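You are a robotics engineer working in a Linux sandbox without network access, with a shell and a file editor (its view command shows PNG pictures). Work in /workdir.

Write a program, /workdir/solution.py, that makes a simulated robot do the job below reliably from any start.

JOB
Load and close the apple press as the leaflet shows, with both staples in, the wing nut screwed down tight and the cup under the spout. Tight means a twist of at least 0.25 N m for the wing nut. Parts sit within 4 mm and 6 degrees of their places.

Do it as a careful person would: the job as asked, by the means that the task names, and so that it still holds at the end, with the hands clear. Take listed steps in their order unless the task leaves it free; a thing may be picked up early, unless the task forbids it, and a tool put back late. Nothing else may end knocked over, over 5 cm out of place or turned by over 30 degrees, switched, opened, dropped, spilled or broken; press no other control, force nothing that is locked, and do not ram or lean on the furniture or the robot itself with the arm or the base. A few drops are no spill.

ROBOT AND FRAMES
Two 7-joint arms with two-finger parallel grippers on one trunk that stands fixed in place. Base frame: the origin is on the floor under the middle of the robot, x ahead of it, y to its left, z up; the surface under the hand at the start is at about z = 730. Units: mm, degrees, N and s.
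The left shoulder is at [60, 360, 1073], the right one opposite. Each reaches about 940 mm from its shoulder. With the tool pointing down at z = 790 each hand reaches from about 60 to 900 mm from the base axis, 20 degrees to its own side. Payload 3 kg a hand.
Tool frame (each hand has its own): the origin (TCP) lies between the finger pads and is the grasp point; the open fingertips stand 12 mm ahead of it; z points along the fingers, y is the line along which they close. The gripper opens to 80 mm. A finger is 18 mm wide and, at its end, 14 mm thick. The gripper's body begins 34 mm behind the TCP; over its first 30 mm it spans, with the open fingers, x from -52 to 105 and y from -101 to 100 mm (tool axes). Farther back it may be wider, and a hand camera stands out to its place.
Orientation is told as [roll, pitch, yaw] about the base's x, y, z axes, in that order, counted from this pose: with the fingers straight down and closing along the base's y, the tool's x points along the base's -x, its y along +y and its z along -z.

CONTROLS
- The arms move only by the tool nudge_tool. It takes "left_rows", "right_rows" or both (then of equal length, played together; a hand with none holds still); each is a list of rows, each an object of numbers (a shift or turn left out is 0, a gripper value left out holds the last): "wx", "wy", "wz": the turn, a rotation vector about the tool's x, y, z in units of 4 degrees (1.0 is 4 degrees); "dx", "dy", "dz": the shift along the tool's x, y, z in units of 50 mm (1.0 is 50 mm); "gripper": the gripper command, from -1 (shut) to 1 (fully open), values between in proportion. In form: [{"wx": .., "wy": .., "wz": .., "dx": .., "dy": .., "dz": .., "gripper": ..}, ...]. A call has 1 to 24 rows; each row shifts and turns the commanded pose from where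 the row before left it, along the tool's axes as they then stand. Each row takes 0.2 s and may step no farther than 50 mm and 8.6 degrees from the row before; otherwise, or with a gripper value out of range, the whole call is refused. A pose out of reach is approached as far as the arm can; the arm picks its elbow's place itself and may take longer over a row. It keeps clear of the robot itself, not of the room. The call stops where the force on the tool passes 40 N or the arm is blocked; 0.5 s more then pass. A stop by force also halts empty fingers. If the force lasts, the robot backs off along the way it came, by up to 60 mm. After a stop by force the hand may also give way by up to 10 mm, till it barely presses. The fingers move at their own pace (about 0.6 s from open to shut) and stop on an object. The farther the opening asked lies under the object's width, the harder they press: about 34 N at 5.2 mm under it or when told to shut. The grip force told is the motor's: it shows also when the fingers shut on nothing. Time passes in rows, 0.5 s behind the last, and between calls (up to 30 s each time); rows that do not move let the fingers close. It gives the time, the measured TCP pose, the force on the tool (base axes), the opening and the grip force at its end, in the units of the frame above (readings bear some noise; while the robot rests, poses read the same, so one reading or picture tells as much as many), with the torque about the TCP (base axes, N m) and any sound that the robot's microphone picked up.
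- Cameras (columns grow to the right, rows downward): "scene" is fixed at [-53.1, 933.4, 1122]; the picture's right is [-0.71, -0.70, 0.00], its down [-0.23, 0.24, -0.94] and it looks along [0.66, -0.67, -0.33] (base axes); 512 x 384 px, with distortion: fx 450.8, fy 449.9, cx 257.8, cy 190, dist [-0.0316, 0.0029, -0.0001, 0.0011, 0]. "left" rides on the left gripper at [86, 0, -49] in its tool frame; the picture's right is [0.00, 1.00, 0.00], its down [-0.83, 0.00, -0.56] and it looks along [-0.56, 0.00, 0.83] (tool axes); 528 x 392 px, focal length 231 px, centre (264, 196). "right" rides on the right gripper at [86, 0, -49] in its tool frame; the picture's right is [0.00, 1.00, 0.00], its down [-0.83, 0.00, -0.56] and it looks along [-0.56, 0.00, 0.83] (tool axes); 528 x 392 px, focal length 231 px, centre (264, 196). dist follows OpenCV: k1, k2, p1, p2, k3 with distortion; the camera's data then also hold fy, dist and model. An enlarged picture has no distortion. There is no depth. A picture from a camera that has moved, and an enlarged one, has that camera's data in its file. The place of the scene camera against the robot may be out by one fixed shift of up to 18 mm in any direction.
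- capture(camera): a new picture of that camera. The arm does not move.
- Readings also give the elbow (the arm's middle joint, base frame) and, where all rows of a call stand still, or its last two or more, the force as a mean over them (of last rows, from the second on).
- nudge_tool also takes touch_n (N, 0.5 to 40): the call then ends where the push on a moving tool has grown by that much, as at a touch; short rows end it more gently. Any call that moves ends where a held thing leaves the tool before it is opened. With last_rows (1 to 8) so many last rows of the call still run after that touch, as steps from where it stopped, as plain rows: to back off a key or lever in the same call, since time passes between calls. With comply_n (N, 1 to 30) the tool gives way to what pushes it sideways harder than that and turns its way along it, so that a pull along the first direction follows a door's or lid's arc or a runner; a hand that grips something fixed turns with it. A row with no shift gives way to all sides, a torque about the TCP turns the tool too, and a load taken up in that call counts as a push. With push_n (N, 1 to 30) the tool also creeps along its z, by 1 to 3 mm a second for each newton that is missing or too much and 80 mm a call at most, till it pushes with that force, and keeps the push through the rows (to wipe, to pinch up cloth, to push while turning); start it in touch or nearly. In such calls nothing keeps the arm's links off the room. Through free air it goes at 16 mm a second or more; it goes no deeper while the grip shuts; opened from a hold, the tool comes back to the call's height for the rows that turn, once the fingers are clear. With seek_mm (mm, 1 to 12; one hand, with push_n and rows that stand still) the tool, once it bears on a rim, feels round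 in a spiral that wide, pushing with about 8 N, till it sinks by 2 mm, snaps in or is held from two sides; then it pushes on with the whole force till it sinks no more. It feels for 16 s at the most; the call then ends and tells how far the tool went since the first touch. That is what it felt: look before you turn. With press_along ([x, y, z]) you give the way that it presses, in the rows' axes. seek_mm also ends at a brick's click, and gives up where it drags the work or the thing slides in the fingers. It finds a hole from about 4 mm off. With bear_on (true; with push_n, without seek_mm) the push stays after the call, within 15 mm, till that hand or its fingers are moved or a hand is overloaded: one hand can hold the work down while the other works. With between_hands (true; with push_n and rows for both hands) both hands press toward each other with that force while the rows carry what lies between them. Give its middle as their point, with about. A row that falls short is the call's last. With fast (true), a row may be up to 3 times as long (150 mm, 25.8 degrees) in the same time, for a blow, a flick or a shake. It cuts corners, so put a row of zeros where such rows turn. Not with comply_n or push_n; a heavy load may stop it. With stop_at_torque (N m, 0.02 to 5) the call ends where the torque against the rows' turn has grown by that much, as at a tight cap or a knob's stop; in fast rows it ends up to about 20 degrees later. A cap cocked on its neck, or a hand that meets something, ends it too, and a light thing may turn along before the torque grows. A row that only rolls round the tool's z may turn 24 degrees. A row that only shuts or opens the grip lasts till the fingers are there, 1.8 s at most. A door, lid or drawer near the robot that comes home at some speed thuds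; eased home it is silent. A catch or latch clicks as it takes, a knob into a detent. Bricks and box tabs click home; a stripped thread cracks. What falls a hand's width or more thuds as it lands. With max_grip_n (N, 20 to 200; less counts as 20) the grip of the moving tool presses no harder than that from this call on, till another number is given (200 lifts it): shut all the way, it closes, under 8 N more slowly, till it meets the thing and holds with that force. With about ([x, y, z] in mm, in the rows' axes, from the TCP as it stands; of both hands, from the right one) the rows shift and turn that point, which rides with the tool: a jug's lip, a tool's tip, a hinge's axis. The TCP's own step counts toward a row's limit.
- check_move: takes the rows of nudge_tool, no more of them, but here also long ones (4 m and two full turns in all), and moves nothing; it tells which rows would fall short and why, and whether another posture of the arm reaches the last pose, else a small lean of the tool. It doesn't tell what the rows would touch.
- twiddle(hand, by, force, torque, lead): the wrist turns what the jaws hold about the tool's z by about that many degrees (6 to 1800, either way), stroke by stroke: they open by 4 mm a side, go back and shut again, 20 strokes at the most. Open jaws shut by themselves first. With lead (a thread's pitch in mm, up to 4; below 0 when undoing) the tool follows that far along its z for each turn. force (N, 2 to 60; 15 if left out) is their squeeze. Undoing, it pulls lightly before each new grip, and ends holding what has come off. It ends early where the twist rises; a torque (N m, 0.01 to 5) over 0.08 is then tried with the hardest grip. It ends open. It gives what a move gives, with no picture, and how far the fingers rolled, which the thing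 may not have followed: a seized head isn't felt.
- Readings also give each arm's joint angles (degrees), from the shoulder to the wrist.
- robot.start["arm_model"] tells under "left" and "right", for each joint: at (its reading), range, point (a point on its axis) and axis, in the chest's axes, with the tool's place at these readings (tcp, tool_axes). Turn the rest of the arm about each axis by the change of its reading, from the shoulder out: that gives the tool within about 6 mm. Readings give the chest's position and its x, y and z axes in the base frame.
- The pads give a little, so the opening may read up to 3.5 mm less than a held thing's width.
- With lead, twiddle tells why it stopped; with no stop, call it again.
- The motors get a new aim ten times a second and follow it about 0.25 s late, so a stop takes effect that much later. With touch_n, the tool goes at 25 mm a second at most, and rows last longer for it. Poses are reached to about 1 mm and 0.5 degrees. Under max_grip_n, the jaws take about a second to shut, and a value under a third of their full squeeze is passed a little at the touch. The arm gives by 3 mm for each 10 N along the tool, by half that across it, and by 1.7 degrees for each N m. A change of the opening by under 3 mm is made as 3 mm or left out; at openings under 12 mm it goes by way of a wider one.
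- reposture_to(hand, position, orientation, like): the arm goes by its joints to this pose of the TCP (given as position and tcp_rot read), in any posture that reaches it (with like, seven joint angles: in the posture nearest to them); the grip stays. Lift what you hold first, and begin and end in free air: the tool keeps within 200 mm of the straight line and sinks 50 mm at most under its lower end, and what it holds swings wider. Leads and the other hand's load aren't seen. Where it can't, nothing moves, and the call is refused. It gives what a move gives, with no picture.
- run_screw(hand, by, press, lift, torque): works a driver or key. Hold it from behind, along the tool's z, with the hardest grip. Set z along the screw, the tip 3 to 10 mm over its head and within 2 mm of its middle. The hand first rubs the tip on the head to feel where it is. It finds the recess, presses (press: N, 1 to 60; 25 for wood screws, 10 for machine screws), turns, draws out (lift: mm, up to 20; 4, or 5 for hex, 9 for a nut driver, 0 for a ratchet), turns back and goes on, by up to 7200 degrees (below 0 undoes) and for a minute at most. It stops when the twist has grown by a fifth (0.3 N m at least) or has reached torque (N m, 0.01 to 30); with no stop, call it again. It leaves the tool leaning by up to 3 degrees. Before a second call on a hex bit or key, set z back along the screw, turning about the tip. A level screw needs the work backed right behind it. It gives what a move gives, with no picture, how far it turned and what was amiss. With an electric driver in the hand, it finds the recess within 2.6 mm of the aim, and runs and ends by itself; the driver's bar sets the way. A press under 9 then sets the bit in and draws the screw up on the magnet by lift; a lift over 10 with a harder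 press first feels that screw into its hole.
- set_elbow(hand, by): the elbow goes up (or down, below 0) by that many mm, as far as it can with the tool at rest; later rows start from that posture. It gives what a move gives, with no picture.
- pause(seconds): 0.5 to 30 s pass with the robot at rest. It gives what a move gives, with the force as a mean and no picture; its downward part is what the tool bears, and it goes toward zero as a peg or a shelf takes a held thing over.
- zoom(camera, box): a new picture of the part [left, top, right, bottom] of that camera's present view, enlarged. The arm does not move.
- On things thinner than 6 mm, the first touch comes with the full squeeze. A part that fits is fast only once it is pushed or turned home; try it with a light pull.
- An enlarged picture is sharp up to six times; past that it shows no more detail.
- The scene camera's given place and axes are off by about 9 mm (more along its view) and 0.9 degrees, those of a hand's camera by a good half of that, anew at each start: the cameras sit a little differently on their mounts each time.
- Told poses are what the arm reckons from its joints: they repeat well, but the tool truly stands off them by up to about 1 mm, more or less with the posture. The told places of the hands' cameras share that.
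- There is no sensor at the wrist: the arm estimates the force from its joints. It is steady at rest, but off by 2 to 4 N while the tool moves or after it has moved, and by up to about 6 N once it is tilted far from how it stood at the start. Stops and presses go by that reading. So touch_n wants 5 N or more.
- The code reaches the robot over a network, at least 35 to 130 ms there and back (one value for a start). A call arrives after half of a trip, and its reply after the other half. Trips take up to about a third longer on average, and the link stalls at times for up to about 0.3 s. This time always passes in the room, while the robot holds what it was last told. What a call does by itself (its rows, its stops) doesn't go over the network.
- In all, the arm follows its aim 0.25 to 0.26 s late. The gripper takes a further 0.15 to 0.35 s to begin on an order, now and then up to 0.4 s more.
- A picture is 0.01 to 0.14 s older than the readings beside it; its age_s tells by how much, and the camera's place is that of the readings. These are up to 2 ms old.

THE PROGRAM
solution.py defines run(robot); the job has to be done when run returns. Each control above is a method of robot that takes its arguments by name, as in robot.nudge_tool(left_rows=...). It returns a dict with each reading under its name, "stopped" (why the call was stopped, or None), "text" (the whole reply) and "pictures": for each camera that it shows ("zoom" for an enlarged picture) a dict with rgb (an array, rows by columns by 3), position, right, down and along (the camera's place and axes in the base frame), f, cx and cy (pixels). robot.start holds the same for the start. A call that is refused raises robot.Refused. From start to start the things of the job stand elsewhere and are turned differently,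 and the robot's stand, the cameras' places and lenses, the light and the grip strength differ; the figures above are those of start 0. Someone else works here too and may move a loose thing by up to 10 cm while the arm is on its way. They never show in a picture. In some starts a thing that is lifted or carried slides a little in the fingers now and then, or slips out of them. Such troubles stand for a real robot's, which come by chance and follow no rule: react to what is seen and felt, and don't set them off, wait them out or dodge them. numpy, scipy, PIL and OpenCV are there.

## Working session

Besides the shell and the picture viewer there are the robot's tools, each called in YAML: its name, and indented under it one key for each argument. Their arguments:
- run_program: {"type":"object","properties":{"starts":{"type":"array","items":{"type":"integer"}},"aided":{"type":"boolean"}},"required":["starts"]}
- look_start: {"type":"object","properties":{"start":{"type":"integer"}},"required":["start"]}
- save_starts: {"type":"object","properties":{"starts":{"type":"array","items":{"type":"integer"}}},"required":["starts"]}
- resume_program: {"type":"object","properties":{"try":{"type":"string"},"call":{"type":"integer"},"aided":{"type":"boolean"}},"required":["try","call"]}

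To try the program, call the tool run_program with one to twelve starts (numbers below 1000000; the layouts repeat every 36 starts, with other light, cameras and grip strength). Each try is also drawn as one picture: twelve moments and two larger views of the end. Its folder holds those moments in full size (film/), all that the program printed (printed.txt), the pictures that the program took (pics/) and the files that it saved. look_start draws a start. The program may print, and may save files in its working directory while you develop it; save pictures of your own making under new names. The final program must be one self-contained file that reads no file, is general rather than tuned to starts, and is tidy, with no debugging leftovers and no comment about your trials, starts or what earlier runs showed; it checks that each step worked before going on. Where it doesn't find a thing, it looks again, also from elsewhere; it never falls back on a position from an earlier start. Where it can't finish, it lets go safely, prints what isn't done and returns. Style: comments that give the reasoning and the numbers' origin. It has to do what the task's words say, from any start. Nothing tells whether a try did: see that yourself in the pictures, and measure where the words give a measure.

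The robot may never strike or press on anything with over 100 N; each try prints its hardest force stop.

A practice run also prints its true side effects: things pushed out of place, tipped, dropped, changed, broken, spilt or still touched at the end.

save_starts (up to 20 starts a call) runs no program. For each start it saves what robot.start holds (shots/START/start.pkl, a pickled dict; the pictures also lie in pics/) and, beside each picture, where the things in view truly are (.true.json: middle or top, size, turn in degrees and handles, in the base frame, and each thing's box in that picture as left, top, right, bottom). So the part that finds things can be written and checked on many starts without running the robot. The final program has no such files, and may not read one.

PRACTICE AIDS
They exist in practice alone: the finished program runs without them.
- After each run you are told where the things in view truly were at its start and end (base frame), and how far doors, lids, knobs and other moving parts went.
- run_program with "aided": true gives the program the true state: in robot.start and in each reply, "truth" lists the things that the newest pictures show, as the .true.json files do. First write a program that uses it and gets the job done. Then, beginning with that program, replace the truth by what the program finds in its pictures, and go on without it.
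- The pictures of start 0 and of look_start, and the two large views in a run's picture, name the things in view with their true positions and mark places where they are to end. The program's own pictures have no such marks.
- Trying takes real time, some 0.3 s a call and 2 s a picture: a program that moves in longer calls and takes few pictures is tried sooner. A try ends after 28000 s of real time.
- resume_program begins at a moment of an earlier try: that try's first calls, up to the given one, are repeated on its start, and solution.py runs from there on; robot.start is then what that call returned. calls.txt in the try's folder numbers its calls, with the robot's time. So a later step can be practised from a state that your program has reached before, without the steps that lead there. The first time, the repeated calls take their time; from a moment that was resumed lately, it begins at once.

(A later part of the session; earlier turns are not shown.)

```bash
cd /workdir; cat dev/src/20*.py
```

```text
# ---------------------------------------------------------------- the parts
# Sizes are measured in enlarged pictures of the parts. Each frame lies on the part's
# foot; for half-round parts in the middle of the full circle, the part towards +y.
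# The stand's frame lies on the table under the screw, x towards the spout.

BASE_TOP, TRAY_FLOOR, DISC_TOP, SCREW_TOP = 18.0, 76.0, 80.0, 248.0
BAG_HEIGHT, BASKET_HEIGHT, LUG_TOP = 74.0, 88.0, 74.0
BOARD_THICKNESS, BLOCK_HEIGHT, PLATE_HEIGHT = 12.0, 22.0, 20.0
STAVE_PITCH, HOLE_X, HOLE_Y, RING_X = 16.15, 95.0, 12.0, 146.4
PRONG, HOLDER_TOP, HOLDER_SEAT = 30.0, 34.0, 31.0


def stand_shape():
    return Shape([Solid(box(-109.2, 189.4, -109.4, 109.4, 0, BASE_TOP - 0.6)),
                  Solid(lathe([(103, 72), (103, 89.8)], count=48)),
                  Solid(box(102, 129, -12, 12, 70.4, 89.8)),
                  Solid(lathe([(7.9, DISC_TOP), (7.9, SCREW_TOP - 2.5), (6, SCREW_TOP - 0.5)], count=20))],
                 [circle(28.2, BASE_TOP, RING_X), circle(31.3, BASE_TOP, RING_X), circle(98.9, 90, count=48)])


def bag_shape():
    profile = [(67, 17, 0), (71, 15, 6), (71.6, 14.8, 20), (71.4, 15, 66), (68.3, 16.1, 71), (65, 17.2, 73.3),
               (60, 21, BAG_HEIGHT)]
    return Shape([Solid(np.vstack([segment(*ring) for ring in profile]))])


def basket_shape():
    staves = [Solid(apply(upright(0, 0, 0, 90 + k * STAVE_PITCH), box(75.3, 83, -8.6, 8.6, 0, BASKET_HEIGHT - 0.2)))
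              for k in range(-5, 6)]
    lugs = [Solid(box(83, 103.8, 4.1, 19.7, 58, LUG_TOP) * [side, 1, 1]) for side in (1, -1)]
    return Shape(staves + lugs, [circle(3.5, LUG_TOP + 0.2, side * HOLE_X, HOLE_Y, 16) for side in (1, -1)])


def staple_shape():
    prongs = [Solid(lathe([(1.1, 0), (2.4, 5), (2.4, PRONG + 1)], y=side * 11.6, count=12)) for side in (1, -1)]
    return Shape(prongs + [Solid(box(-3.5, 3.5, -15.6, 15.6, PRONG + 0.9, PRONG + 6)),
                           Solid(box(-1.9, 1.9, -10.7, 10.7, PRONG + 6, PRONG + 30))])


def holder_shape():
    return Shape([Solid(box(-18, 18, -55, 55, 0, HOLDER_TOP - 0.5)), Solid(box(-28, 28, -60, 60, 0, 2.5))])


def board_shape():
    plank = np.vstack([segment(73.8, 2.2, z) for z in (0, BOARD_THICKNESS - 0.4)])
    return Shape([Solid(plank), Solid(box(-19.6, 19.6, 34.4, 48.5, BOARD_THICKNESS - 0.4, 27.2))])


def block_shape():
    return Shape([Solid(box(-11.7, 11.7, -49.5, 49.5, 0, BLOCK_HEIGHT - 0.4))])


def plate_shape():
    return Shape([Solid(lathe([(44.1, 0), (44.1, 5.6)])), Solid(lathe([(17, 5.6), (17, PLATE_HEIGHT)]))],
                 [circle(8.8, PLATE_HEIGHT + 0.2)])


def nut_shape():
    wings = [Solid(lathe([(radius, side * a), (radius, side * b)], count=16)[:, [2, 0, 1]] + [0, 0, 18])
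             for side in (1, -1) for radius, a, b in ((5.6, 17, 45), (8.4, 45, 58))]
    return Shape([Solid(lathe([(18, 0), (18, 30)]))] + wings, [circle(8, 30.2)])


def cup_shape():
    return Shape([Solid(lathe([(22.9, 0), (27.1, 44.5)]))], [circle(23.9, 44.7)])


def leaflet_shape():
    # An A3 card that leans back on a prop; x runs along its lower edge, y backwards.
    return Shape([Solid(np.vstack([box(-211, 211, -88, -86, 0, 0), box(-211, 211, 58, 60, 258, 258)])),
                  Solid(np.vstack([box(-200, 200, -80, 88, 0, 0), box(-200, 200, 56, 57, 248, 248)]), plain=True)])


# ---------------------------------------------------------------- the gripper and its grips

DOWN = np.diag([-1.0, 1.0, -1.0])  # the tool's axes at roll = pitch = yaw = 0
CAMERA = frame((86, 0, -49), Rotation.from_matrix([[0, -0.827, -0.562], [1, 0, 0], [0, -0.562, 0.827]]).as_matrix())

# Tool frame; from the task's figures and from pictures taken by the other hand.
# A finger's y counts from its pad.
FINGER = Shape([Solid(box(-8.6, 8.6, 0, 9.5, -6, 9.6)), Solid(box(-8.6, 8.6, 9.6, 14.5, -6, 9.6)),
                Solid(np.vstack([box(-8.6, 8.6, 8.4, 15.9, -6, -6), box(-11, 11, 17.5, 25, -23.4, -23.4)])),
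                Solid(box(-11, 11, 12.5, 25, -40, -23.4), plain=True)])
HOUSING = Shape([Solid(np.vstack([box(-19, 19, -102, 101, -35, -35), box(-25, 25, -104, 101, -112, -112)])),
                 Solid(box(-52, -28, -17, 17, -77, -40)),
                 Solid(box(74, 108, -14, 14, -70, -33)),
                 Solid(np.vstack([box(74, 80, -5, 5, -68, -56), box(22, 28, -5, 5, -108, -96)])),
                 Solid(lathe([(46, -105), (46, -260)], count=12)),
                 Solid(box(-40, 40, -90, -40, -152, -108))])
FINGER_POINTS = np.vstack([FINGER.surface(4), Solid(box(-9, 9, 0, 14, 9, 12)).surface(4)])  # it touches 12 mm ahead
HOUSING_POINTS = HOUSING.surface(9)


def finger_points(opening):
    one = FINGER_POINTS + [0, opening / 2, 0]
    return np.vstack([one, one * [1, -1, 1]])


def in_hand(points, opening, swell):
    """Which points, in the tool's frame, lie in the gripper, grown by swell."""
    folded = np.c_[points[:, 0], np.abs(points[:, 1]) - opening / 2, points[:, 2]]
    return HOUSING.holds(points, swell) | FINGER.holds(folded, swell)


def tool_axes(heading, lean, roll=0.0):
    """The hand leans towards the heading, the camera on its upper side; below 0 away from it."""
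    return rot([0, 0, heading]) @ rot([roll, 0, 0]) @ rot([0, lean, 0]) @ DOWN


class Grip:
    """A way to hold a part: the tool's frame in the part's. Low cost means a surer hold.

    A grip that is rolled or skewed against the part's faces gets to more places. The part
    then turns to lie flat on the pads (seated), so such a grip is not exact.
    """

    def __init__(self, x, y, tip, heading, lean, width, cost=0.0, roll=0.0, skew=0.0, exact=True):
        # tip is the height of the fingers' lowest corner: 12 mm ahead of the TCP, 9 mm aside.
        depth = 12 * np.cos(np.radians(lean)) + 9 * abs(np.sin(np.radians(lean)))
        self.tool = frame((x, y, tip + depth), tool_axes(heading + skew, lean, roll))
        self.seated = frame((x, y, tip + depth), tool_axes(heading, lean))
        self.swing = upright(x, y, 0, skew) @ frame((-x, -y, 0))  # of the part, while the jaws shut
        self.width, self.lean, self.roll, self.skew = width, lean, roll, skew
        self.span = width / np.cos(np.radians(skew)) + 18 * np.tan(np.radians([abs(skew), abs(roll)])).sum()
        self.exact = exact and not roll and not skew
        self.cost = cost + abs(lean) / 60 + abs(roll) / 8 + abs(skew) / 18


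def bag_grips():
    # Across the bag. At the press the inner finger has to pass the screw, hence off the middle.
    for x, heading, lean in itertools.product((0, 26, -26), (0, 180), (0, 15, -15, 25, -25, 35, 45)):
        back = np.sqrt(72 ** 2 - max(abs(x) - 9, 0) ** 2)
        yield Grip(x, (15 + back) / 2, 46 + max(lean - 30, 0) / 4, heading, lean, back - 15, abs(x) / 40)
    # At the edge of the reach also nearer to an end, where the two faces are askew anyway.
    for x, heading, lean in itertools.product((0, 26, -26, 44, -44), (0, 180), (0, -30, 30, 45)):
        back, wedge = np.sqrt(72 ** 2 - x ** 2), np.degrees(np.arcsin(x / 72)) / 2
        for roll, skew in itertools.product((0, 12, -12, 22, -22), (0, 15, -15, 30, -30)):
            yield Grip(x, (15 + back) / 2, 54, heading, lean, back - 14, abs(x) / 25, roll, skew - wedge, exact=False)


def basket_grips():
    # On the top of one stave; the middle ones carry the half in balance. At the press
    # only 10 mm of it stand above the bag, so the shallow grip is for taking it from there.
    for k, flip, lean in itertools.product(range(-4, 5), (0, 180), (0, -25, 25, 45, 52)):
        x, y, _ = apply(upright(0, 0, 0, k * STAVE_PITCH), [0, 79.2, 0])
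        for depth, cost in ((15, 0), (8.5, 2)):
            yield Grip(x, y, BASKET_HEIGHT - depth, k * STAVE_PITCH + flip, lean, 9, cost + 0.15 * k * k)


def staple_grips():
    # By the tab's narrow sides the gripper's long body passes beside the screw.
    # The more the hand leans, the less of the prongs its camera sees.
    for (x, tip), heading, lean in itertools.product(((2, 11), (-2, 11), (0, 16)), (0, 180), (0, -15, -30, 20, 40)):
        yield Grip(x, 0, PRONG + tip, heading, lean, 22, max(lean, 0) / 40 + (tip - 11) / 20)
    for heading, lean in itertools.product((90, -90), (0, -25, 25, 45)):
        yield Grip(0, 0, PRONG + 11, heading, lean, 5, 1.0)


def board_grips():
    # By the handle, lengthwise or across.
    for flip, lean in itertools.product((0, 180), (0, -20, 20, -35, 35, 45)):
        yield Grip(0, 41.4, BOARD_THICKNESS + 2, 90 + flip, lean, 39.5)
        for x in (0, 10, -10):
            yield Grip(x, 41.4, BOARD_THICKNESS + 2, flip, lean, 14.5, 0.2 + abs(x) / 40)


def block_grips():
    for y, heading, lean in itertools.product((0, 14, -14, 26, -26), (90, -90), (0, -20, 20, -35, 35, 45)):
        yield Grip(0, y, 3, heading, lean, 24, abs(y) / 40)
    # Next to the press or the leaflet, the gripper's long body has to turn or tilt away.
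    for y, heading, lean, side in itertools.product((0, 32, -32), (90, -90), (0, -35, 35), (1, -1)):
        for roll, skew in ((0, 30), (0, 45), (15, 0), (15, 30), (-15, 30)):
            yield Grip(0, y, 13 if roll else 3, heading, lean, 24, abs(y) / 40, side * roll, side * skew)


def plate_grips():
    for heading, lean in itertools.product(range(0, 360, 30), (0, -20, 20, 35)):
        yield Grip(0, 0, 7.5, heading, lean, 34)


def nut_grips():
    # By the hub; the wings pass out between the fingers up to 40 degrees askew.
    for flip, askew, tip in itertools.product((0, 180), (0, 20, -20, 40, -40), (9, 18)):
        for lean, roll in ((0, 0), (-25, 0), (25, 0), (0, 15), (0, -15)):
            yield Grip(0, 0, tip, flip + askew, lean, 36, abs(askew) / 50 + (tip - 9) / 20, roll, exact=not lean)


def cup_grips():
    # A high grip, a little off the middle, keeps the hand clearer of the spout.
    for heading in range(0, 360, 15):
        for lean in (0, -15, -28, -40, 20, 40, 58):
            yield Grip(0, 0, 19, heading, lean, 52.5)
        for lean in (0, -10, -21):
            yield Grip(*rot([0, 0, heading])[:2, 0] * -5, 33, heading, lean, 53.5, 0.6)


def pinches(spots, tip, heading, width, roll=0.0):
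    """Grips on a part that has tipped over, at spots which leave room for the other hand."""
    return [Grip(x, y, tip, heading + flip, lean, width, roll=roll * np.cos(np.radians(flip)))
            for (x, y), flip, lean in itertools.product(spots, (0, 180), (0, -20, 20, 40))]


class Rest:
    """A way for a part to lie on something level; turn takes it there from upright.

    period is the turn about the vertical after which it looks the same, 0 if it is round, and
    levels are the heights at which its section is telling. The grips are given as it lies.
    """

    def __init__(self, shape, turn, period, levels, grips=()):
        axes = rot(turn)
        self.frame = frame((0, 0, -(shape.corners @ axes[2]).min()), axes)
        self.centred = shifted(self.frame, *-(axes @ shape.middle)[:2])
        self.period, self.yaws, self.levels = period, range(0, period or 10, 10), levels
        self.choices = list(itertools.product(HANDS, grips))
        for grip in grips if any(turn) else ():
            grip.tool = grip.seated = inv(self.frame) @ grip.tool

    def at(self, x, y, z, yaw):
        """The part's frame when it lies like this, its middle over a point."""
        return upright(x, y, z, yaw) @ self.centred

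    def tilt(self, pose):
        return tilt_of(pose @ inv(self.frame))


class Kind:
    """A sort of part. tint is its colour against the table's (see tints_of); its first rest is upright."""

    def __init__(self, name, shape, count, tint, upright_rest, *other_rests):
        self.name, self.shape, self.count, self.tint = name, shape, count, tint
        self.upright = Rest(shape, (0, 0, 0), *upright_rest)
        self.rests = [self.upright] + [Rest(shape, *rest) for rest in other_rests]
        self.points = shape.surface(9)


FINGERTIP = Kind("finger", FINGER, 2, None, (360, ()))
GRIPPER = Kind("gripper", HOUSING, 2, None, (360, ()))
STAND = Kind("stand", stand_shape(), 1, (1.1, 0.18), (360, (17, 86)))
LEAFLET = Kind("leaflet", leaflet_shape(), 1, None, (360, (2,)))
LEAFLET.upright.yaws = range(-120, -55, 5)  # it faces its reader
HOLDER = Kind("staple holder", holder_shape(), 1, (0.23, 0.38), (180, (33,)))
BAG = Kind("bag", bag_shape(), 2, (0.12, 0.26), (360, (25, 62), bag_grips()),
           ((90, 0, 0), 360, (20,), pinches([(30, -37), (-30, -37)], 18, 0, BAG_HEIGHT)),
           ((-90, 0, 0), 360, (54,), pinches([(30, 37), (-30, 37)], 27, 0, BAG_HEIGHT)))
BASKET = Kind("basket half", basket_shape(), 2, (0.25, 0.25), (360, (40, 86), basket_grips()),
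              ((-90, 0, 0), 360, (6, 72), pinches([(79, 25)], 64, 90, 10, 9) + pinches([(-79, 25)], 64, 90, 10, -9)),
              ((90, 0, 0), 360, (10, 74)),
              ((0, 180, 0), 360, (40, 86), list(basket_grips())))
STAPLE = Kind("staple", staple_shape(), 2, (0.25, 0.6), (180, (PRONG + 3,), staple_grips()),
              ((0, 90, 0), 360, (5,), pinches([(PRONG - 1, 0)], 1, 0, 31)))
BOARD = Kind("board", board_shape(), 2, (0.15, 0.29), (360, (11,), board_grips()),
             ((154, 0, 0), 360, (22,), pinches([(0, -37)], 13, 0, 72, -13)))
BLOCK = Kind("block", block_shape(), 4, (0.25, 0.15), (180, (21,), block_grips()),
             ((0, 90, 0), 180, (23,), pinches([(11, 34), (11, -34)], 4, 90, BLOCK_HEIGHT)))
PLATE = Kind("thrust plate", plate_shape(), 1, (-0.55, 0.13), (0, (5,), plate_grips()), ((180, 0, 0), 0, (19,)))
NUT = Kind("wing nut", nut_shape(), 1, (0.9, 0.08), (180, (18,), nut_grips()),
           ((90, 0, 0), 360, (18,), pinches([(33, -18), (-33, -18)], 7, 0, 11) + pinches([(50, -18), (-50, -18)], 7, 0, 17)),
           ((180, 0, 0), 180, (12,), pinches([(33, 0), (-33, 0)], 2, 0, 11)))
CUP = Kind("cup", cup_shape(), 1, (-0.02, -0.07), (0, (43,), cup_grips()),
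           ((0, 84.6, 0), 360, (25,), pinches([(13, 0)], 14, 0, 49)),
           ((0, 180, 0), 0, (43,), [grip for heading in (0, 60, 120) for grip in pinches([(0, 0)], 27, heading, 48)]))


class Thing:
    """A part and where it is believed to be; place is set once it sits on the press."""

    def __init__(self, kind, pose):
        self.kind, self.pose, self.place, self.detours = kind, pose, None, 0

    def middle(self):
        return apply(self.pose, self.kind.shape.middle)

    @property
    def rest(self):
        return min(self.kind.rests, key=lambda rest: rest.tilt(self.pose))

    def slack(self, shift):
        """The spread (see Body) if it may be off by about this much. What lies level is kept level."""
        turn, askew = min(shift, 60 * shift / self.kind.shape.radius), self.rest.tilt(self.pose) > 0.01
        return shift, shift, askew, askew, askew, turn if self.rest.period or askew else 0

    def reach(self, eye, rays):
        """How far each ray from the eye gets before it comes within 1 mm of the thing."""
        reach = np.full(len(rays), np.inf)
        near = norm(np.cross(rays, self.middle() - eye), axis=1) < self.kind.shape.radius + 1
        if near.any():
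            reach[near] = self.kind.shape.reach(apply(inv(self.pose), eye), rays[near] @ self.pose[:3, :3], 1.0)
        return reach


def fingers_at(tool, opening):
    return [Thing(FINGERTIP, tool @ upright(0, 0, 0, yaw) @ frame((0, opening / 2, 0))) for yaw in (0, 180)]


class Place:
    """Where a part goes, in the stand's frame.

    It comes in level from the offset entry, at the height rise above the place, and
    then sinks. fall is how far it may be let drop where the fingers find no room.
    """

    def __init__(self, kind, pose, entry=(0, 0), rise=20.0, fall=0.0, period=None):
        self.kind, self.pose, self.entry, self.rise, self.fall = kind, pose, entry, rise, fall
        self.period = kind.upright.period if period is None else period

    def poses(self):
        return [self.pose @ upright(0, 0, 0, yaw) for yaw in range(0, 360, self.period or 30)]


def leaflet_steps():
    """The leaflet's steps 2 to 10; x and y are scaled off its view from above."""
    boards = DISC_TOP + BAG_HEIGHT
    lower = boards + BOARD_THICKNESS
    upper = lower + BLOCK_HEIGHT
    plate = upper + BLOCK_HEIGHT
    sides = (1, -1)
    return [[Place(BAG, upright(0, 0, DISC_TOP, 90 - 90 * s), (0, 45 * s), 25) for s in sides],
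            [Place(BASKET, upright(0, 0, TRAY_FLOOR, 90 - 90 * s), (0, 60 * s), 30, fall=8) for s in sides],
            [Place(STAPLE, upright(HOLE_X * s, 0, TRAY_FLOOR + LUG_TOP - PRONG, 0), (15 * s, 0), PRONG + 8)
             for s in sides],
            [Place(BOARD, upright(0, 0, boards, 90 - 90 * s), (0, 40 * s), 42) for s in sides],
            [Place(BLOCK, upright(40 * s, 0, lower, 0), (20 * s, 0), 28) for s in sides],
            [Place(BLOCK, upright(0, 30 * s, upper, 90), (0, 25 * s), 15) for s in sides],
            [Place(PLATE, upright(0, 0, plate, 0), rise=SCREW_TOP - plate + 8)],
            [Place(NUT, upright(0, 0, SCREW_TOP - 6, 0), rise=14, period=0)],
            [Place(CUP, upright(RING_X, 0, BASE_TOP, 0), (16, 0), 4)]]
```

```bash
cd /workdir; cat dev/src/30*.py dev/src/40*.py
```

```text
# ---------------------------------------------------------------- reach and room

WRIST = 207.0  # behind the TCP, from the arm's model
# Balls of 62 mm radius fill wrist and forearm: so far towards the elbow, and so far to the side of its shell.
BULK, BALLS = 62.0, np.array([(0, 0), (0, 70), (75, 70), (150, 40), (220, 0), (300, 0)])
IMPOSSIBLE = 50.0  # the cost of a frame that the arm cannot reach


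class Arm:
    """The arm's kinematics from robot.start["arm_model"], for many postures at a time."""

    def __init__(self, start, hand):
        model = start["arm_model"][hand]
        chest = frame(start["chest position"], np.array(start["chest axes"]).T)
        self.at = np.array(model["at"], float)
        self.low, self.high = np.array(model["range"], float).T
        self.low[3] = 36  # the elbow's bend at which the arm is fully stretched
        self.points = apply(chest, model["point"])
        self.axes = np.array(model["axis"]) @ chest[:3, :3].T
        self.axes /= norm(self.axes, axis=1)[:, None]
        self.tool = chest @ frame(model["tcp"], Rotation.from_matrix(np.array(model["tool_axes"]).T).as_matrix())
        self.shoulder = self.points[0]
        self.balls = BALLS * [-1, 1] * np.sign(self.axes[4] @ (self.points[5] - self.points[3]))  # the arms are mirrored
        self.columns = np.array([apply(chest, start["arm_model"][side]["point"][0])[:2] for side in HANDS])
        self.easy = np.array([0, 10, 0, 110, 0, 70, (self.low[6] + self.high[6]) / 2])

    def forward(self, joints):
        """The tool's frame, and a point and the direction of each joint's axis."""
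        turn, shift = np.tile(np.eye(3), (len(joints), 1, 1)), np.zeros((len(joints), 3))
        points, axes = [], []
        for point, axis, angle in zip(self.points, self.axes, np.radians(joints - self.at).T):
            points.append(turn @ point + shift)
            axes.append(turn @ axis)
            cross = np.cross(np.eye(3), axis)
            turn = turn @ (np.eye(3) + np.sin(angle)[:, None, None] * cross
                           + (1 - np.cos(angle))[:, None, None] * (cross @ cross))
            shift = points[-1] - turn @ point
        tool = np.tile(np.eye(4), (len(joints), 1, 1))
        tool[:, :3, :3], tool[:, :3, 3] = turn @ self.tool[:3, :3], turn @ self.tool[:3, 3] + shift
        return tool, np.stack(points, 1), np.stack(axes, 1)

    def clear(self, tools):
        """Whether hand and wrist keep off the columns, 180 mm thick, that the two arms stand on."""
        probes = np.array([[0, 100, -70], [0, -100, -70], [110, 0, -50], [0, 0, -WRIST], [0, 0, -WRIST - 70]])
        points = np.einsum("nij,kj->nki", tools[:, :2, :3], probes) + tools[:, None, :2, 3]
        return (norm(points[:, :, None] - self.columns, axis=3).min(2) > [135, 135, 135, 195, 185]).all(1)

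    def approach(self, joints, goals, rounds, relax=0.0):
        """Damped least squares towards the goals; relax eases the posture meanwhile.

        Gives the joints and what is left of the way in mm (a degree counts as 5 mm).
        """
        for left in range(rounds, -1, -1):
            tool, points, axes = self.forward(joints)
            turn = Rotation.from_matrix(goals[:, :3, :3] @ tool[:, :3, :3].transpose(0, 2, 1)).as_rotvec()
            error = np.hstack([(goals[:, :3, 3] - tool[:, :3, 3]) / 300, turn])
            if left == 0:
                return joints, np.where(self.clear(goals), 300 * norm(error, axis=1), np.inf)
            jacobian = np.concatenate([np.cross(axes, tool[:, None, :3, 3] - points) / 300, axes], 2)
            stuck = np.minimum(joints - self.low, self.high - joints) < 0.5
            pull = np.zeros_like(joints)
            if left > 3:
                near = np.clip(25 - (joints - self.low), 0, 25) - np.clip(25 - (self.high - joints), 0, 25)
                pull = relax * np.radians((self.easy - joints) * [0.1, 0.3, 1, 0, 0.15, 0.1, 0] + near)
            weighted = jacobian * np.where(stuck, 0.1, 1)[..., None]
            wanted = error - np.einsum("nji,nj->ni", jacobian, pull)
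            gram = jacobian.transpose(0, 2, 1) @ weighted + 3e-4 * np.eye(6)
            step = np.degrees(pull + (weighted @ np.linalg.solve(gram, wanted[..., None]))[..., 0])
            step *= np.minimum(1, 20 / (np.abs(step).max(1, keepdims=True) + 1e-9))
            joints = np.clip(joints + step, self.low, self.high)

    def strain(self, joints, miss, relief):
        """0 for an easy posture, more near the joints' ends or with the forearm near a thing, else infinite."""
        room = np.minimum(joints - self.low, self.high - joints)
        tight = (np.clip(1 - room / [25, 25, 25, 22, 25, 25, 25], 0, 1) ** 2).max(1)
        elbow_out = np.abs(np.sin(np.radians(joints[:, 1])) * np.sin(np.radians(joints[:, 2])))
        _, points, axes = self.forward(joints)
        gap = relief.distance(points[:, 5, None] + self.balls @ axes[:, 4:6]).min(1) - BULK
        cost = 3 * tight + 1.5 * elbow_out + (joints[:, 4] / 120) ** 2 + 3 * np.clip(1 - gap / 45, 0, 1) ** 2
        return np.where((miss < 1.5) & (room.min(1) > 1.5) & (gap > 10), cost, np.inf)

    def solve(self, goals, relief):
        """An elbow-up posture for each goal, and its strain."""
        goals = np.asarray(goals)
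        wrist = goals[:, :3, 3] - WRIST * goals[:, :3, 2] - self.shoulder
        bearing = np.degrees(np.arctan2(wrist[:, 1], wrist[:, 0]))
        heading = np.degrees(np.arctan2(-goals[:, 0, 1], goals[:, 1, 1]))
        seed = np.tile(self.easy, (len(goals), 1))
        seed[:, 0] = bearing * np.sign(self.axes[0, 2])
        seed[:, 6] += wrap((heading - bearing) * np.sign(self.axes[6, 2]) - self.easy[6])
        joints, miss = self.approach(np.clip(seed, self.low + 5, self.high - 5), goals, 30, relax=0.3)
        return joints, self.strain(joints, miss, relief)

    def follow(self, joints, paths, relief):
        """The last postures and all strains along paths of frames, moving as little as the robot's control does."""
        joints, strains = np.broadcast_to(joints, (len(paths), 7)), []
        for goals in np.asarray(paths).transpose(1, 0, 2, 3):
            joints, miss = self.approach(joints, goals, 3)
            strains.append(self.strain(joints, miss, relief))
        return joints, np.stack(strains, 1)

    def best_way(self, joints, start, path, relief, load):
        """The easiest way from start to a path that the arm then follows: its cost, its frames, the last posture."""
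        ways, costs = zip(*ways_over(relief, start, path[0], load))
        postures, strains = self.follow(joints, [way + path for way in ways], relief)
        beyond = np.isinf(strains)
        strains[beyond] = 0
        costs = costs + IMPOSSIBLE * beyond.sum(1) + strains[:, -len(path):].max(1) + 0.3 * strains.max(1)
        best = costs.argmin()
        return costs[best], ways[best], postures[best]

    def roll_room(self, joints):
        """How far the tool can still roll forwards about its z, till the last joint is 30 degrees from its end."""
        forwards = self.axes[6] @ self.tool[:3, 2] > 0
        return (self.high[6] - joints[6] if forwards else joints[6] - self.low[6]) - 30

    def gate(self, pose):
        """A frame turned like this one, within easy reach and 110 mm above the screw."""
        wrist = (pose[:3, 3] - WRIST * pose[:3, 2] - self.shoulder)[:2]
        pull = wrist * (np.clip(norm(wrist), 330, 520) / norm(wrist) - 1)
        return shifted(at_height(pose, TABLE + SCREW_TOP + 110), *pull)


class Relief:
    """The heights of all things over a grid. Grips come and go vertically, so this is all they need."""

    CELL = 2.0
    CORNER = np.array([-200.0, -1100.0])
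    SHAPE = (750, 1250)

    def __init__(self, things):
        self.heights = np.full(self.SHAPE, TABLE, np.float32)
        self.grown = {}
        for thing in things:
            for solid in thing.kind.shape.solids:
                self.add(solid, thing.pose)
        self.tree = cKDTree(np.vstack([np.zeros((0, 3))] + [apply(thing.pose, thing.kind.points) for thing in things]))

    def add(self, solid, pose):
        cells = (apply(pose, solid.corners)[:, :2] - self.CORNER) / self.CELL
        low = np.clip(np.floor(cells.min(0)).astype(int), 0, self.SHAPE)
        high = np.clip(np.ceil(cells.max(0)).astype(int) + 1, 0, self.SHAPE)
        grid = np.mgrid[low[0]:high[0], low[1]:high[1]].transpose(1, 2, 0) * self.CELL + self.CORNER
        planes = solid.planes @ inv(pose)
        level = -(grid @ planes[:, :2].T + planes[:, 3]) / (planes[:, 2] + 1e-9)
        top, bottom = level[..., planes[:, 2] >= -1e-9].min(-1), level[..., planes[:, 2] < -1e-9].max(-1)
        patch = self.heights[low[0]:high[0], low[1]:high[1]]
        np.maximum(patch, np.where(top >= bottom, top, 0), out=patch, casting="unsafe")

    def distance(self, points):
        """How far the points are from the table or the nearest thing."""
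        return np.minimum(self.tree.query(points, distance_upper_bound=2 * BULK)[0], points[..., 2] - TABLE)

    def under(self, points, margin):
        """The greatest height within margin of each point, sideways."""
        if margin not in self.grown:
            size = 2 * int(round(margin / self.CELL)) + 1
            self.grown[margin] = cv2.dilate(self.heights, cv2.getStructuringElement(cv2.MORPH_ELLIPSE, (size, size)))
        cells = np.clip(np.rint((points[..., :2] - self.CORNER) / self.CELL), 0, np.subtract(self.SHAPE, 1)).astype(int)
        return self.grown[margin][cells[..., 0], cells[..., 1]]

    def clearance(self, poses, points, margin):
        """For each pose, how high its points stay above all that is within margin of them sideways."""
        return np.array([(moved[:, 2] - self.under(moved, margin)).min() for moved in (apply(pose, points) for pose in poses)])

    def crowding(self, tool, opening):
        """0 where the hand has ample room, more where it has little, infinite where it does not fit."""
        if (self.clearance([tool], finger_points(opening), 0)[0] < 0.5
                or self.clearance([tool], HOUSING_POINTS, 2)[0] < 2):
            return np.inf
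        tight = [self.clearance([tool], finger_points(opening), 2)[0] < 0.5,
                 self.clearance([tool], HOUSING_POINTS, 6)[0] < 4,
                 self.clearance([tool], HOUSING_POINTS, 12)[0] < 4]
        return float(np.dot(tight, [1.0, 1.0, 0.4]))


# ---------------------------------------------------------------- planning a transfer

HOVER = 60.0  # the look before a grip is taken from this far above it
LIFT = 40.0  # a part is lifted straight by this much; that draws a staple out of its holder
RELEASE = 8.0  # the jaws open by this much to let go
OPENINGS = (26.0, 12.0)  # and by this much more than the part's width to take it
DETOUR = 2.5  # the cost of putting a part down on the way, on the scale of strain and crowding
AWKWARD = 6.5  # a detour is weighed once the straight transfer costs more than this
# A way at best stays above the tallest loose part wherever that may stand. For more cost it
# goes as high as the screw, for the forearm's sake, or hugs the table, for the reach's.
FLOORS = ((TABLE + BASKET_HEIGHT, 0.0), (TABLE + SCREW_TOP, 0.3), (TABLE, 0.8))


class Goal:
    """A pose for a part and the way in to it: on the table, or at a place, riding with the stand."""

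    def __init__(self, pose, place=None, stand=None):
        self.own, self.place, self.stand = pose, place, stand
        self.entry, self.rise, self.fall = (place.entry, place.rise, place.fall) if place else ((0, 0), LIFT, 0.0)

    def at(self, x=0.0, y=0.0, z=0.0):
        return (self.stand.pose if self.place else np.eye(4)) @ shifted(self.own, x, y, z)

    def above(self):
        return self.at(z=self.rise)

    def outside(self):
        return self.at(*self.entry, self.rise)


@dataclass
class Plan:
    """One transfer: a hand takes a thing with a grip and carries it to a goal."""

    hand: str
    thing: Thing
    grip: Grip
    opening: float
    goal: Goal
    cost: float
    strain: float = 0.0
    joints: np.ndarray = None  # at the start of the path
    path: list = None  # of the tool, from above the grip to the release


def ways_over(relief, start, end, load):
    """Ways up, across and down again, with their costs.

    They turn either way round and keep the hand and the points of its load 16 mm clear of all things.
    """
    points = np.vstack([HOUSING_POINTS, load])
    short = yaw_of(frame(axes=end[:3, :3] @ start[:3, :3].T))
    for turn in [short] + [short - np.sign(short) * 360] * int(abs(short) > 25):
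        rest = frame(end[:3, 3], rot([0, 0, -turn]) @ end[:3, :3])
        line = [between(start, rest, share) for share in np.linspace(0, 1, 49)]
        line = [frame(pose[:3, 3], rot([0, 0, k / 48 * turn]) @ pose[:3, :3]) for k, pose in enumerate(line)]
        gaps = relief.clearance(line, points, 16)
        lowest = np.array([(points @ pose[2, :3]).min() + pose[2, 3] for pose in line])
        for floor, cost in FLOORS:
            heights = np.array(line)[:, 2, 3] + np.maximum(16 - np.minimum(gaps, lowest - floor), 0)
            # Every fourth frame is kept, as high as its neighbours need; the way does not dip in between.
            knots = np.maximum(np.array(line)[::4, 2, 3],
                               maximum_filter1d(np.where(heights > np.array(line)[:, 2, 3], heights, 0), 9)[::4])
            hump = np.minimum(np.maximum.accumulate(knots), np.maximum.accumulate(knots[::-1])[::-1])
            way = [at_height(pose, z) for pose, z in zip(line[::4], hump)]
            yield [between(start, way[0], 0.5), *way, between(way[-1], end, 0.5), end], cost + abs(turn) / 360


def load_of(kind, held, width):
    """The points of the fingers and of what they hold, in the tool's frame."""
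    return np.vstack([apply(held, kind.points), finger_points(width)])


class Planner:
    """Picks hand, grip and way. A choice is a pair of a hand and a grip."""

    def __init__(self, arms):
        self.arms = arms

    def choose(self, things, parts, goals, table):
        """Plans that bring one of the parts to one of the goals, or to the table on the way; the best first."""
        kind = parts[0].kind
        gives = self.gives(goals, kind.choices, Relief([thing for thing in things if thing not in parts]))
        takes = dict(zip(parts, self.takes([part.pose for part in parts], kind.choices, Relief(things))))
        others = {part: Relief([thing for thing in things if thing is not part]) for part in parts}
        for part in parts:
            takes[part] = {(hand, grip): take for (hand, grip), take in takes[part].items() if not grip.skew
                           or others[part].clearance([part.pose @ grip.swing], kind.points, 4)[0] > -1}
        plans = [plan for part in parts for plan in self.route(self.pair(part, takes[part], gives), others[part])]
        if min((plan.cost for plan in plans), default=np.inf) > AWKWARD:
            for part in parts:
                spots = free_spots(others[part], table, kind.shape.radius)
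                plans += self.via_table(part, takes[part], gives, spots, others[part])
        return sorted(plans, key=lambda plan: plan.cost)

    def strains(self, choices, tools, relief):
        """For each choice, the worst strain among its tool frames."""
        strains = np.full(len(choices), np.inf)
        for hand, arm in self.arms.items():
            own = [i for i, choice in enumerate(choices) if choice[0] == hand]
            if own:
                _, each = arm.solve(np.concatenate([tools[i] for i in own]), relief)
                strains[own] = each.reshape(len(own), -1).max(1)
        return strains

    def takes(self, poses, choices, relief):
        """For a part at each of the poses, {choice: (opening, cost)} of the choices that fit."""
        options, tools = [], []
        for index, pose in enumerate(poses):
            fits = {grip: self.opening(pose, grip, relief) for grip in {grip: None for _, grip in choices}}
            for choice in choices:
                if fits[choice[1]]:
                    options.append((index, choice, *fits[choice[1]]))
                    tools.append([shifted(pose @ choice[1].tool, z=z) for z in (0, HOVER)])
        found = [{} for _ in poses]
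        for (index, choice, opening, cost), strain in zip(options, self.strains([o[1] for o in options], tools, relief)):
            if np.isfinite(strain):
                found[index][choice] = opening, cost + strain
        return found

    @staticmethod
    def opening(pose, grip, relief):
        """The widest opening with which the grip fits, and its cost; None if it does not fit."""
        for extra in OPENINGS:
            opening = min(80.0, grip.span + extra)
            cost = relief.crowding(pose @ grip.tool, opening)
            if np.isfinite(cost):
                return opening, grip.cost + cost + (OPENINGS[0] - extra) / 20
        return None

    def gives(self, goals, choices, relief):
        """{choice: [(goal, cost)]} of the choices that can put a part down at one of the goals."""
        options, tools = [], []
        for goal in goals:
            fits = {grip: relief.crowding(goal.at(z=goal.fall) @ grip.seated, grip.width + RELEASE)
                    for grip in {grip: None for _, grip in choices} if grip.exact or not goal.place}
            for choice in choices:
                if np.isfinite(fits.get(choice[1], np.inf)):
                    options.append((choice, goal, fits[choice[1]]))
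                    tools.append([goal.at() @ choice[1].seated, shifted(goal.outside() @ choice[1].seated, z=20)])
        found = {}
        for (choice, goal, cost), strain in zip(options, self.strains([o[0] for o in options], tools, relief)):
            if np.isfinite(strain):
                found.setdefault(choice, []).append((goal, cost + strain))
        return found

    @staticmethod
    def pair(thing, takes, gives):
        return [Plan(choice[0], thing, choice[1], opening, goal, cost + more)
                for choice, (opening, cost) in takes.items() for goal, more in gives.get(choice, [])]

    def route(self, plans, relief, tries=20):
        """Those of the cheapest plans for one thing whose whole path the arm can follow."""
        routed = []
        for hand, arm in self.arms.items():
            tried = []
            for plan in sorted((plan for plan in plans if plan.hand == hand), key=lambda plan: plan.cost)[:tries]:
                seated, goal = plan.grip.seated, plan.goal
                take = plan.thing.pose @ plan.grip.tool
                load = load_of(plan.thing.kind, inv(seated), plan.grip.width)
                for way, cost in ways_over(relief, shifted(take, z=LIFT), goal.outside() @ seated, load):
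                    path = [shifted(take, z=HOVER), take, *way, goal.above() @ seated, goal.at() @ seated]
                    tried.append(replace(plan, cost=plan.cost + cost, path=path))
            if tried:
                starts, _ = arm.solve([plan.path[0] for plan in tried], relief)
                strains = arm.follow(starts, [plan.path for plan in tried], relief)[1].max(1)
                routed += [replace(plan, joints=start, strain=strain, cost=plan.cost + strain)
                           for plan, start, strain in zip(tried, starts, strains) if np.isfinite(strain)]
        return routed

    def via_table(self, thing, takes, gives, spots, relief):
        """The first legs of transfers in which the thing is put down on one of the spots and taken anew."""
        kind = thing.kind
        onward = {choice: min(cost for _, cost in found) for choice, found in gives.items()}
        first = best_choices({choice: cost for choice, (_, cost) in takes.items()})
        second = best_choices(onward)
        goals = [Goal(upright(*spot, TABLE, yaw) @ frame(-kind.shape.middle * [1, 1, 0]))
                 for spot in spots for yaw in range(0, kind.period or 30, 30)]
        rest = {}
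        for goal, retakes in zip(goals, self.takes([goal.at() for goal in goals], second, relief)):
            if retakes:
                rest[goal] = min(cost + onward[choice] for choice, (_, cost) in retakes.items())
        plans = self.pair(thing, takes, self.gives(list(rest), first, relief))
        return self.route([replace(plan, cost=plan.cost + rest[plan.goal] + DETOUR * (1 + thing.detours)) for plan in plans], relief)


def best_choices(costs, count=6):
    """The cheapest few choices of each hand."""
    ranked = sorted(costs, key=costs.get)
    return [choice for hand in HANDS for choice in [choice for choice in ranked if choice[0] == hand][:count]]


def free_spots(relief, table, radius, count=20):
    """Spots within the table's outline, spread out and with the most room first."""
    free = np.zeros(Relief.SHAPE, np.uint8)
    cv2.fillConvexPoly(free, np.int32((table - Relief.CORNER) / Relief.CELL)[:, ::-1].copy(), 1)
    room = np.minimum(cv2.distanceTransform(free * (relief.heights <= TABLE), cv2.DIST_L2, 5) * Relief.CELL, radius + 90)
    spots = []
    while len(spots) < count and room.max() > radius + 12:
        i, j = np.unravel_index(room.argmax(), room.shape)
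        spots.append(np.array([i, j]) * Relief.CELL + Relief.CORNER)
        cv2.circle(room, (int(j), int(i)), int(110 / Relief.CELL), 0, -1)
    return spots


# ---------------------------------------------------------------- moving the hands

class Link:
    """The robot, with the latest of each reading."""

    def __init__(self, robot):
        self.robot, self.readings = robot, dict(robot.start)

    def call(self, tool, **arguments):
        try:
            reply = getattr(self.robot, tool)(**arguments)
        except self.robot.Refused as refusal:
            raise Trouble(f"{tool} was refused: {refusal}") from None
        self.readings.update(reply)
        return reply


def rows_along(start, way, step, turn):
    """Rows from start through the frames of the way, at most step mm and turn degrees each."""
    rows = []
    for goal in way:
        distance, angle = apart(start, goal)
        count = int(np.ceil(max(distance / step, angle / turn, 1e-6)))
        poses = [between(start, goal, k / count) for k in range(count + 1)]
        for before, after in zip(poses, poses[1:]):
            change = inv(before) @ after
            values = map(float, [*change[:3, 3] / 50, *rotvec(change[:3, :3]) / 4])
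            rows.append(dict(zip(("dx", "dy", "dz", "wx", "wy", "wz"), values)))
        start = goal
    return rows


class Hand:
    TOUCH = 7.0  # clear of the 2 to 4 N by which the force of a moving arm is off

    def __init__(self, link, name):
        self.link, self.name = link, name
        self.arm, self.camera = Arm(link.readings, name), Camera()
        self.thing, self.held = None, None  # what it holds, and that thing's frame in the tool's

    def reading(self, key):
        return np.array(self.link.readings[f"{self.name}_{key}"], float)

    @property
    def pose(self):
        axes = Rotation.from_euler("xyz", self.reading("tcp_rot"), degrees=True).as_matrix() @ DOWN
        return frame(self.reading("position"), axes)

    @property
    def joints(self):
        return self.reading("joint angles")

    @property
    def width(self):
        return float(self.reading("grip_width"))

    def load(self):
        return load_of(self.thing.kind, self.held, self.width) if self.thing else finger_points(80)

    def tool_for(self, pose):
        """The tool's frame that puts the held thing at this pose."""
        return pose @ inv(self.held)

    def look(self):
        picture = self.link.call("capture", camera=self.name)["pictures"][self.name]
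        if self.thing:
            self.thing.pose = self.pose @ self.held
        return View(picture, self.camera, self.pose, self.width)

    def play(self, rows, **options):
        """Plays any number of rows and tells why they stopped, if they did."""
        for first in range(0, len(rows), 24):
            stopped = self.link.call("nudge_tool", **{f"{self.name}_rows": rows[first:first + 24]}, **options)["stopped"]
            if self.thing and ("left the tool" in (stopped or "") or self.width < 2):
                thing, self.thing = self.thing, None
                thing.pose = self.pose @ self.held
                raise Lost(thing, "slipped out of the fingers")
            if stopped:
                return stopped
        return None

    def move(self, *way, step=40.0, turn=8.0):
        stopped = self.play(rows_along(self.pose, way, step, turn))
        distance, angle = apart(self.pose, way[-1])
        if stopped or distance > 8 or angle > 3:
            raise Trouble(f"the {self.name} hand ended {distance:.0f} mm short ({stopped or 'out of reach'})")

    def feel(self, goal, step=5.0, touch=TOUCH):
        """Moves gently towards the goal and tells whether something was touched on the way."""
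        return bool(self.play(rows_along(self.pose, [goal], step, 2.0), touch_n=touch))

    def settle(self, goal):
        """The joints stick by up to 1 mm; a few more steps take that out."""
        for _ in range(3):
            distance, angle = apart(self.pose, goal)
            if distance < 0.45 and angle < 0.35:
                return
            self.move(goal, step=10.0, turn=3.0)

    def reaches(self, way):
        reply = self.link.call("check_move", **{f"{self.name}_rows": rows_along(self.pose, way, 1000.0, 90.0)})
        return "every row is in reach" in reply["text"]

    def reposture(self, goal, joints):
        angles = Rotation.from_matrix(goal[:3, :3] @ DOWN).as_euler("xyz", degrees=True)
        self.link.call("reposture_to", hand=self.name, position=goal[:3, 3].tolist(),
                       orientation=angles.tolist(), like=joints.tolist())

    def jaws(self, opening):
        self.play([{"gripper": float(np.clip(opening / 40 - 1, -1, 1))}])

    def roll(self, angle, step, **options):
        count = int(np.ceil(abs(angle) / step))
        return self.play([{"wz": float(angle / count / 4)}] * count, **options)
```

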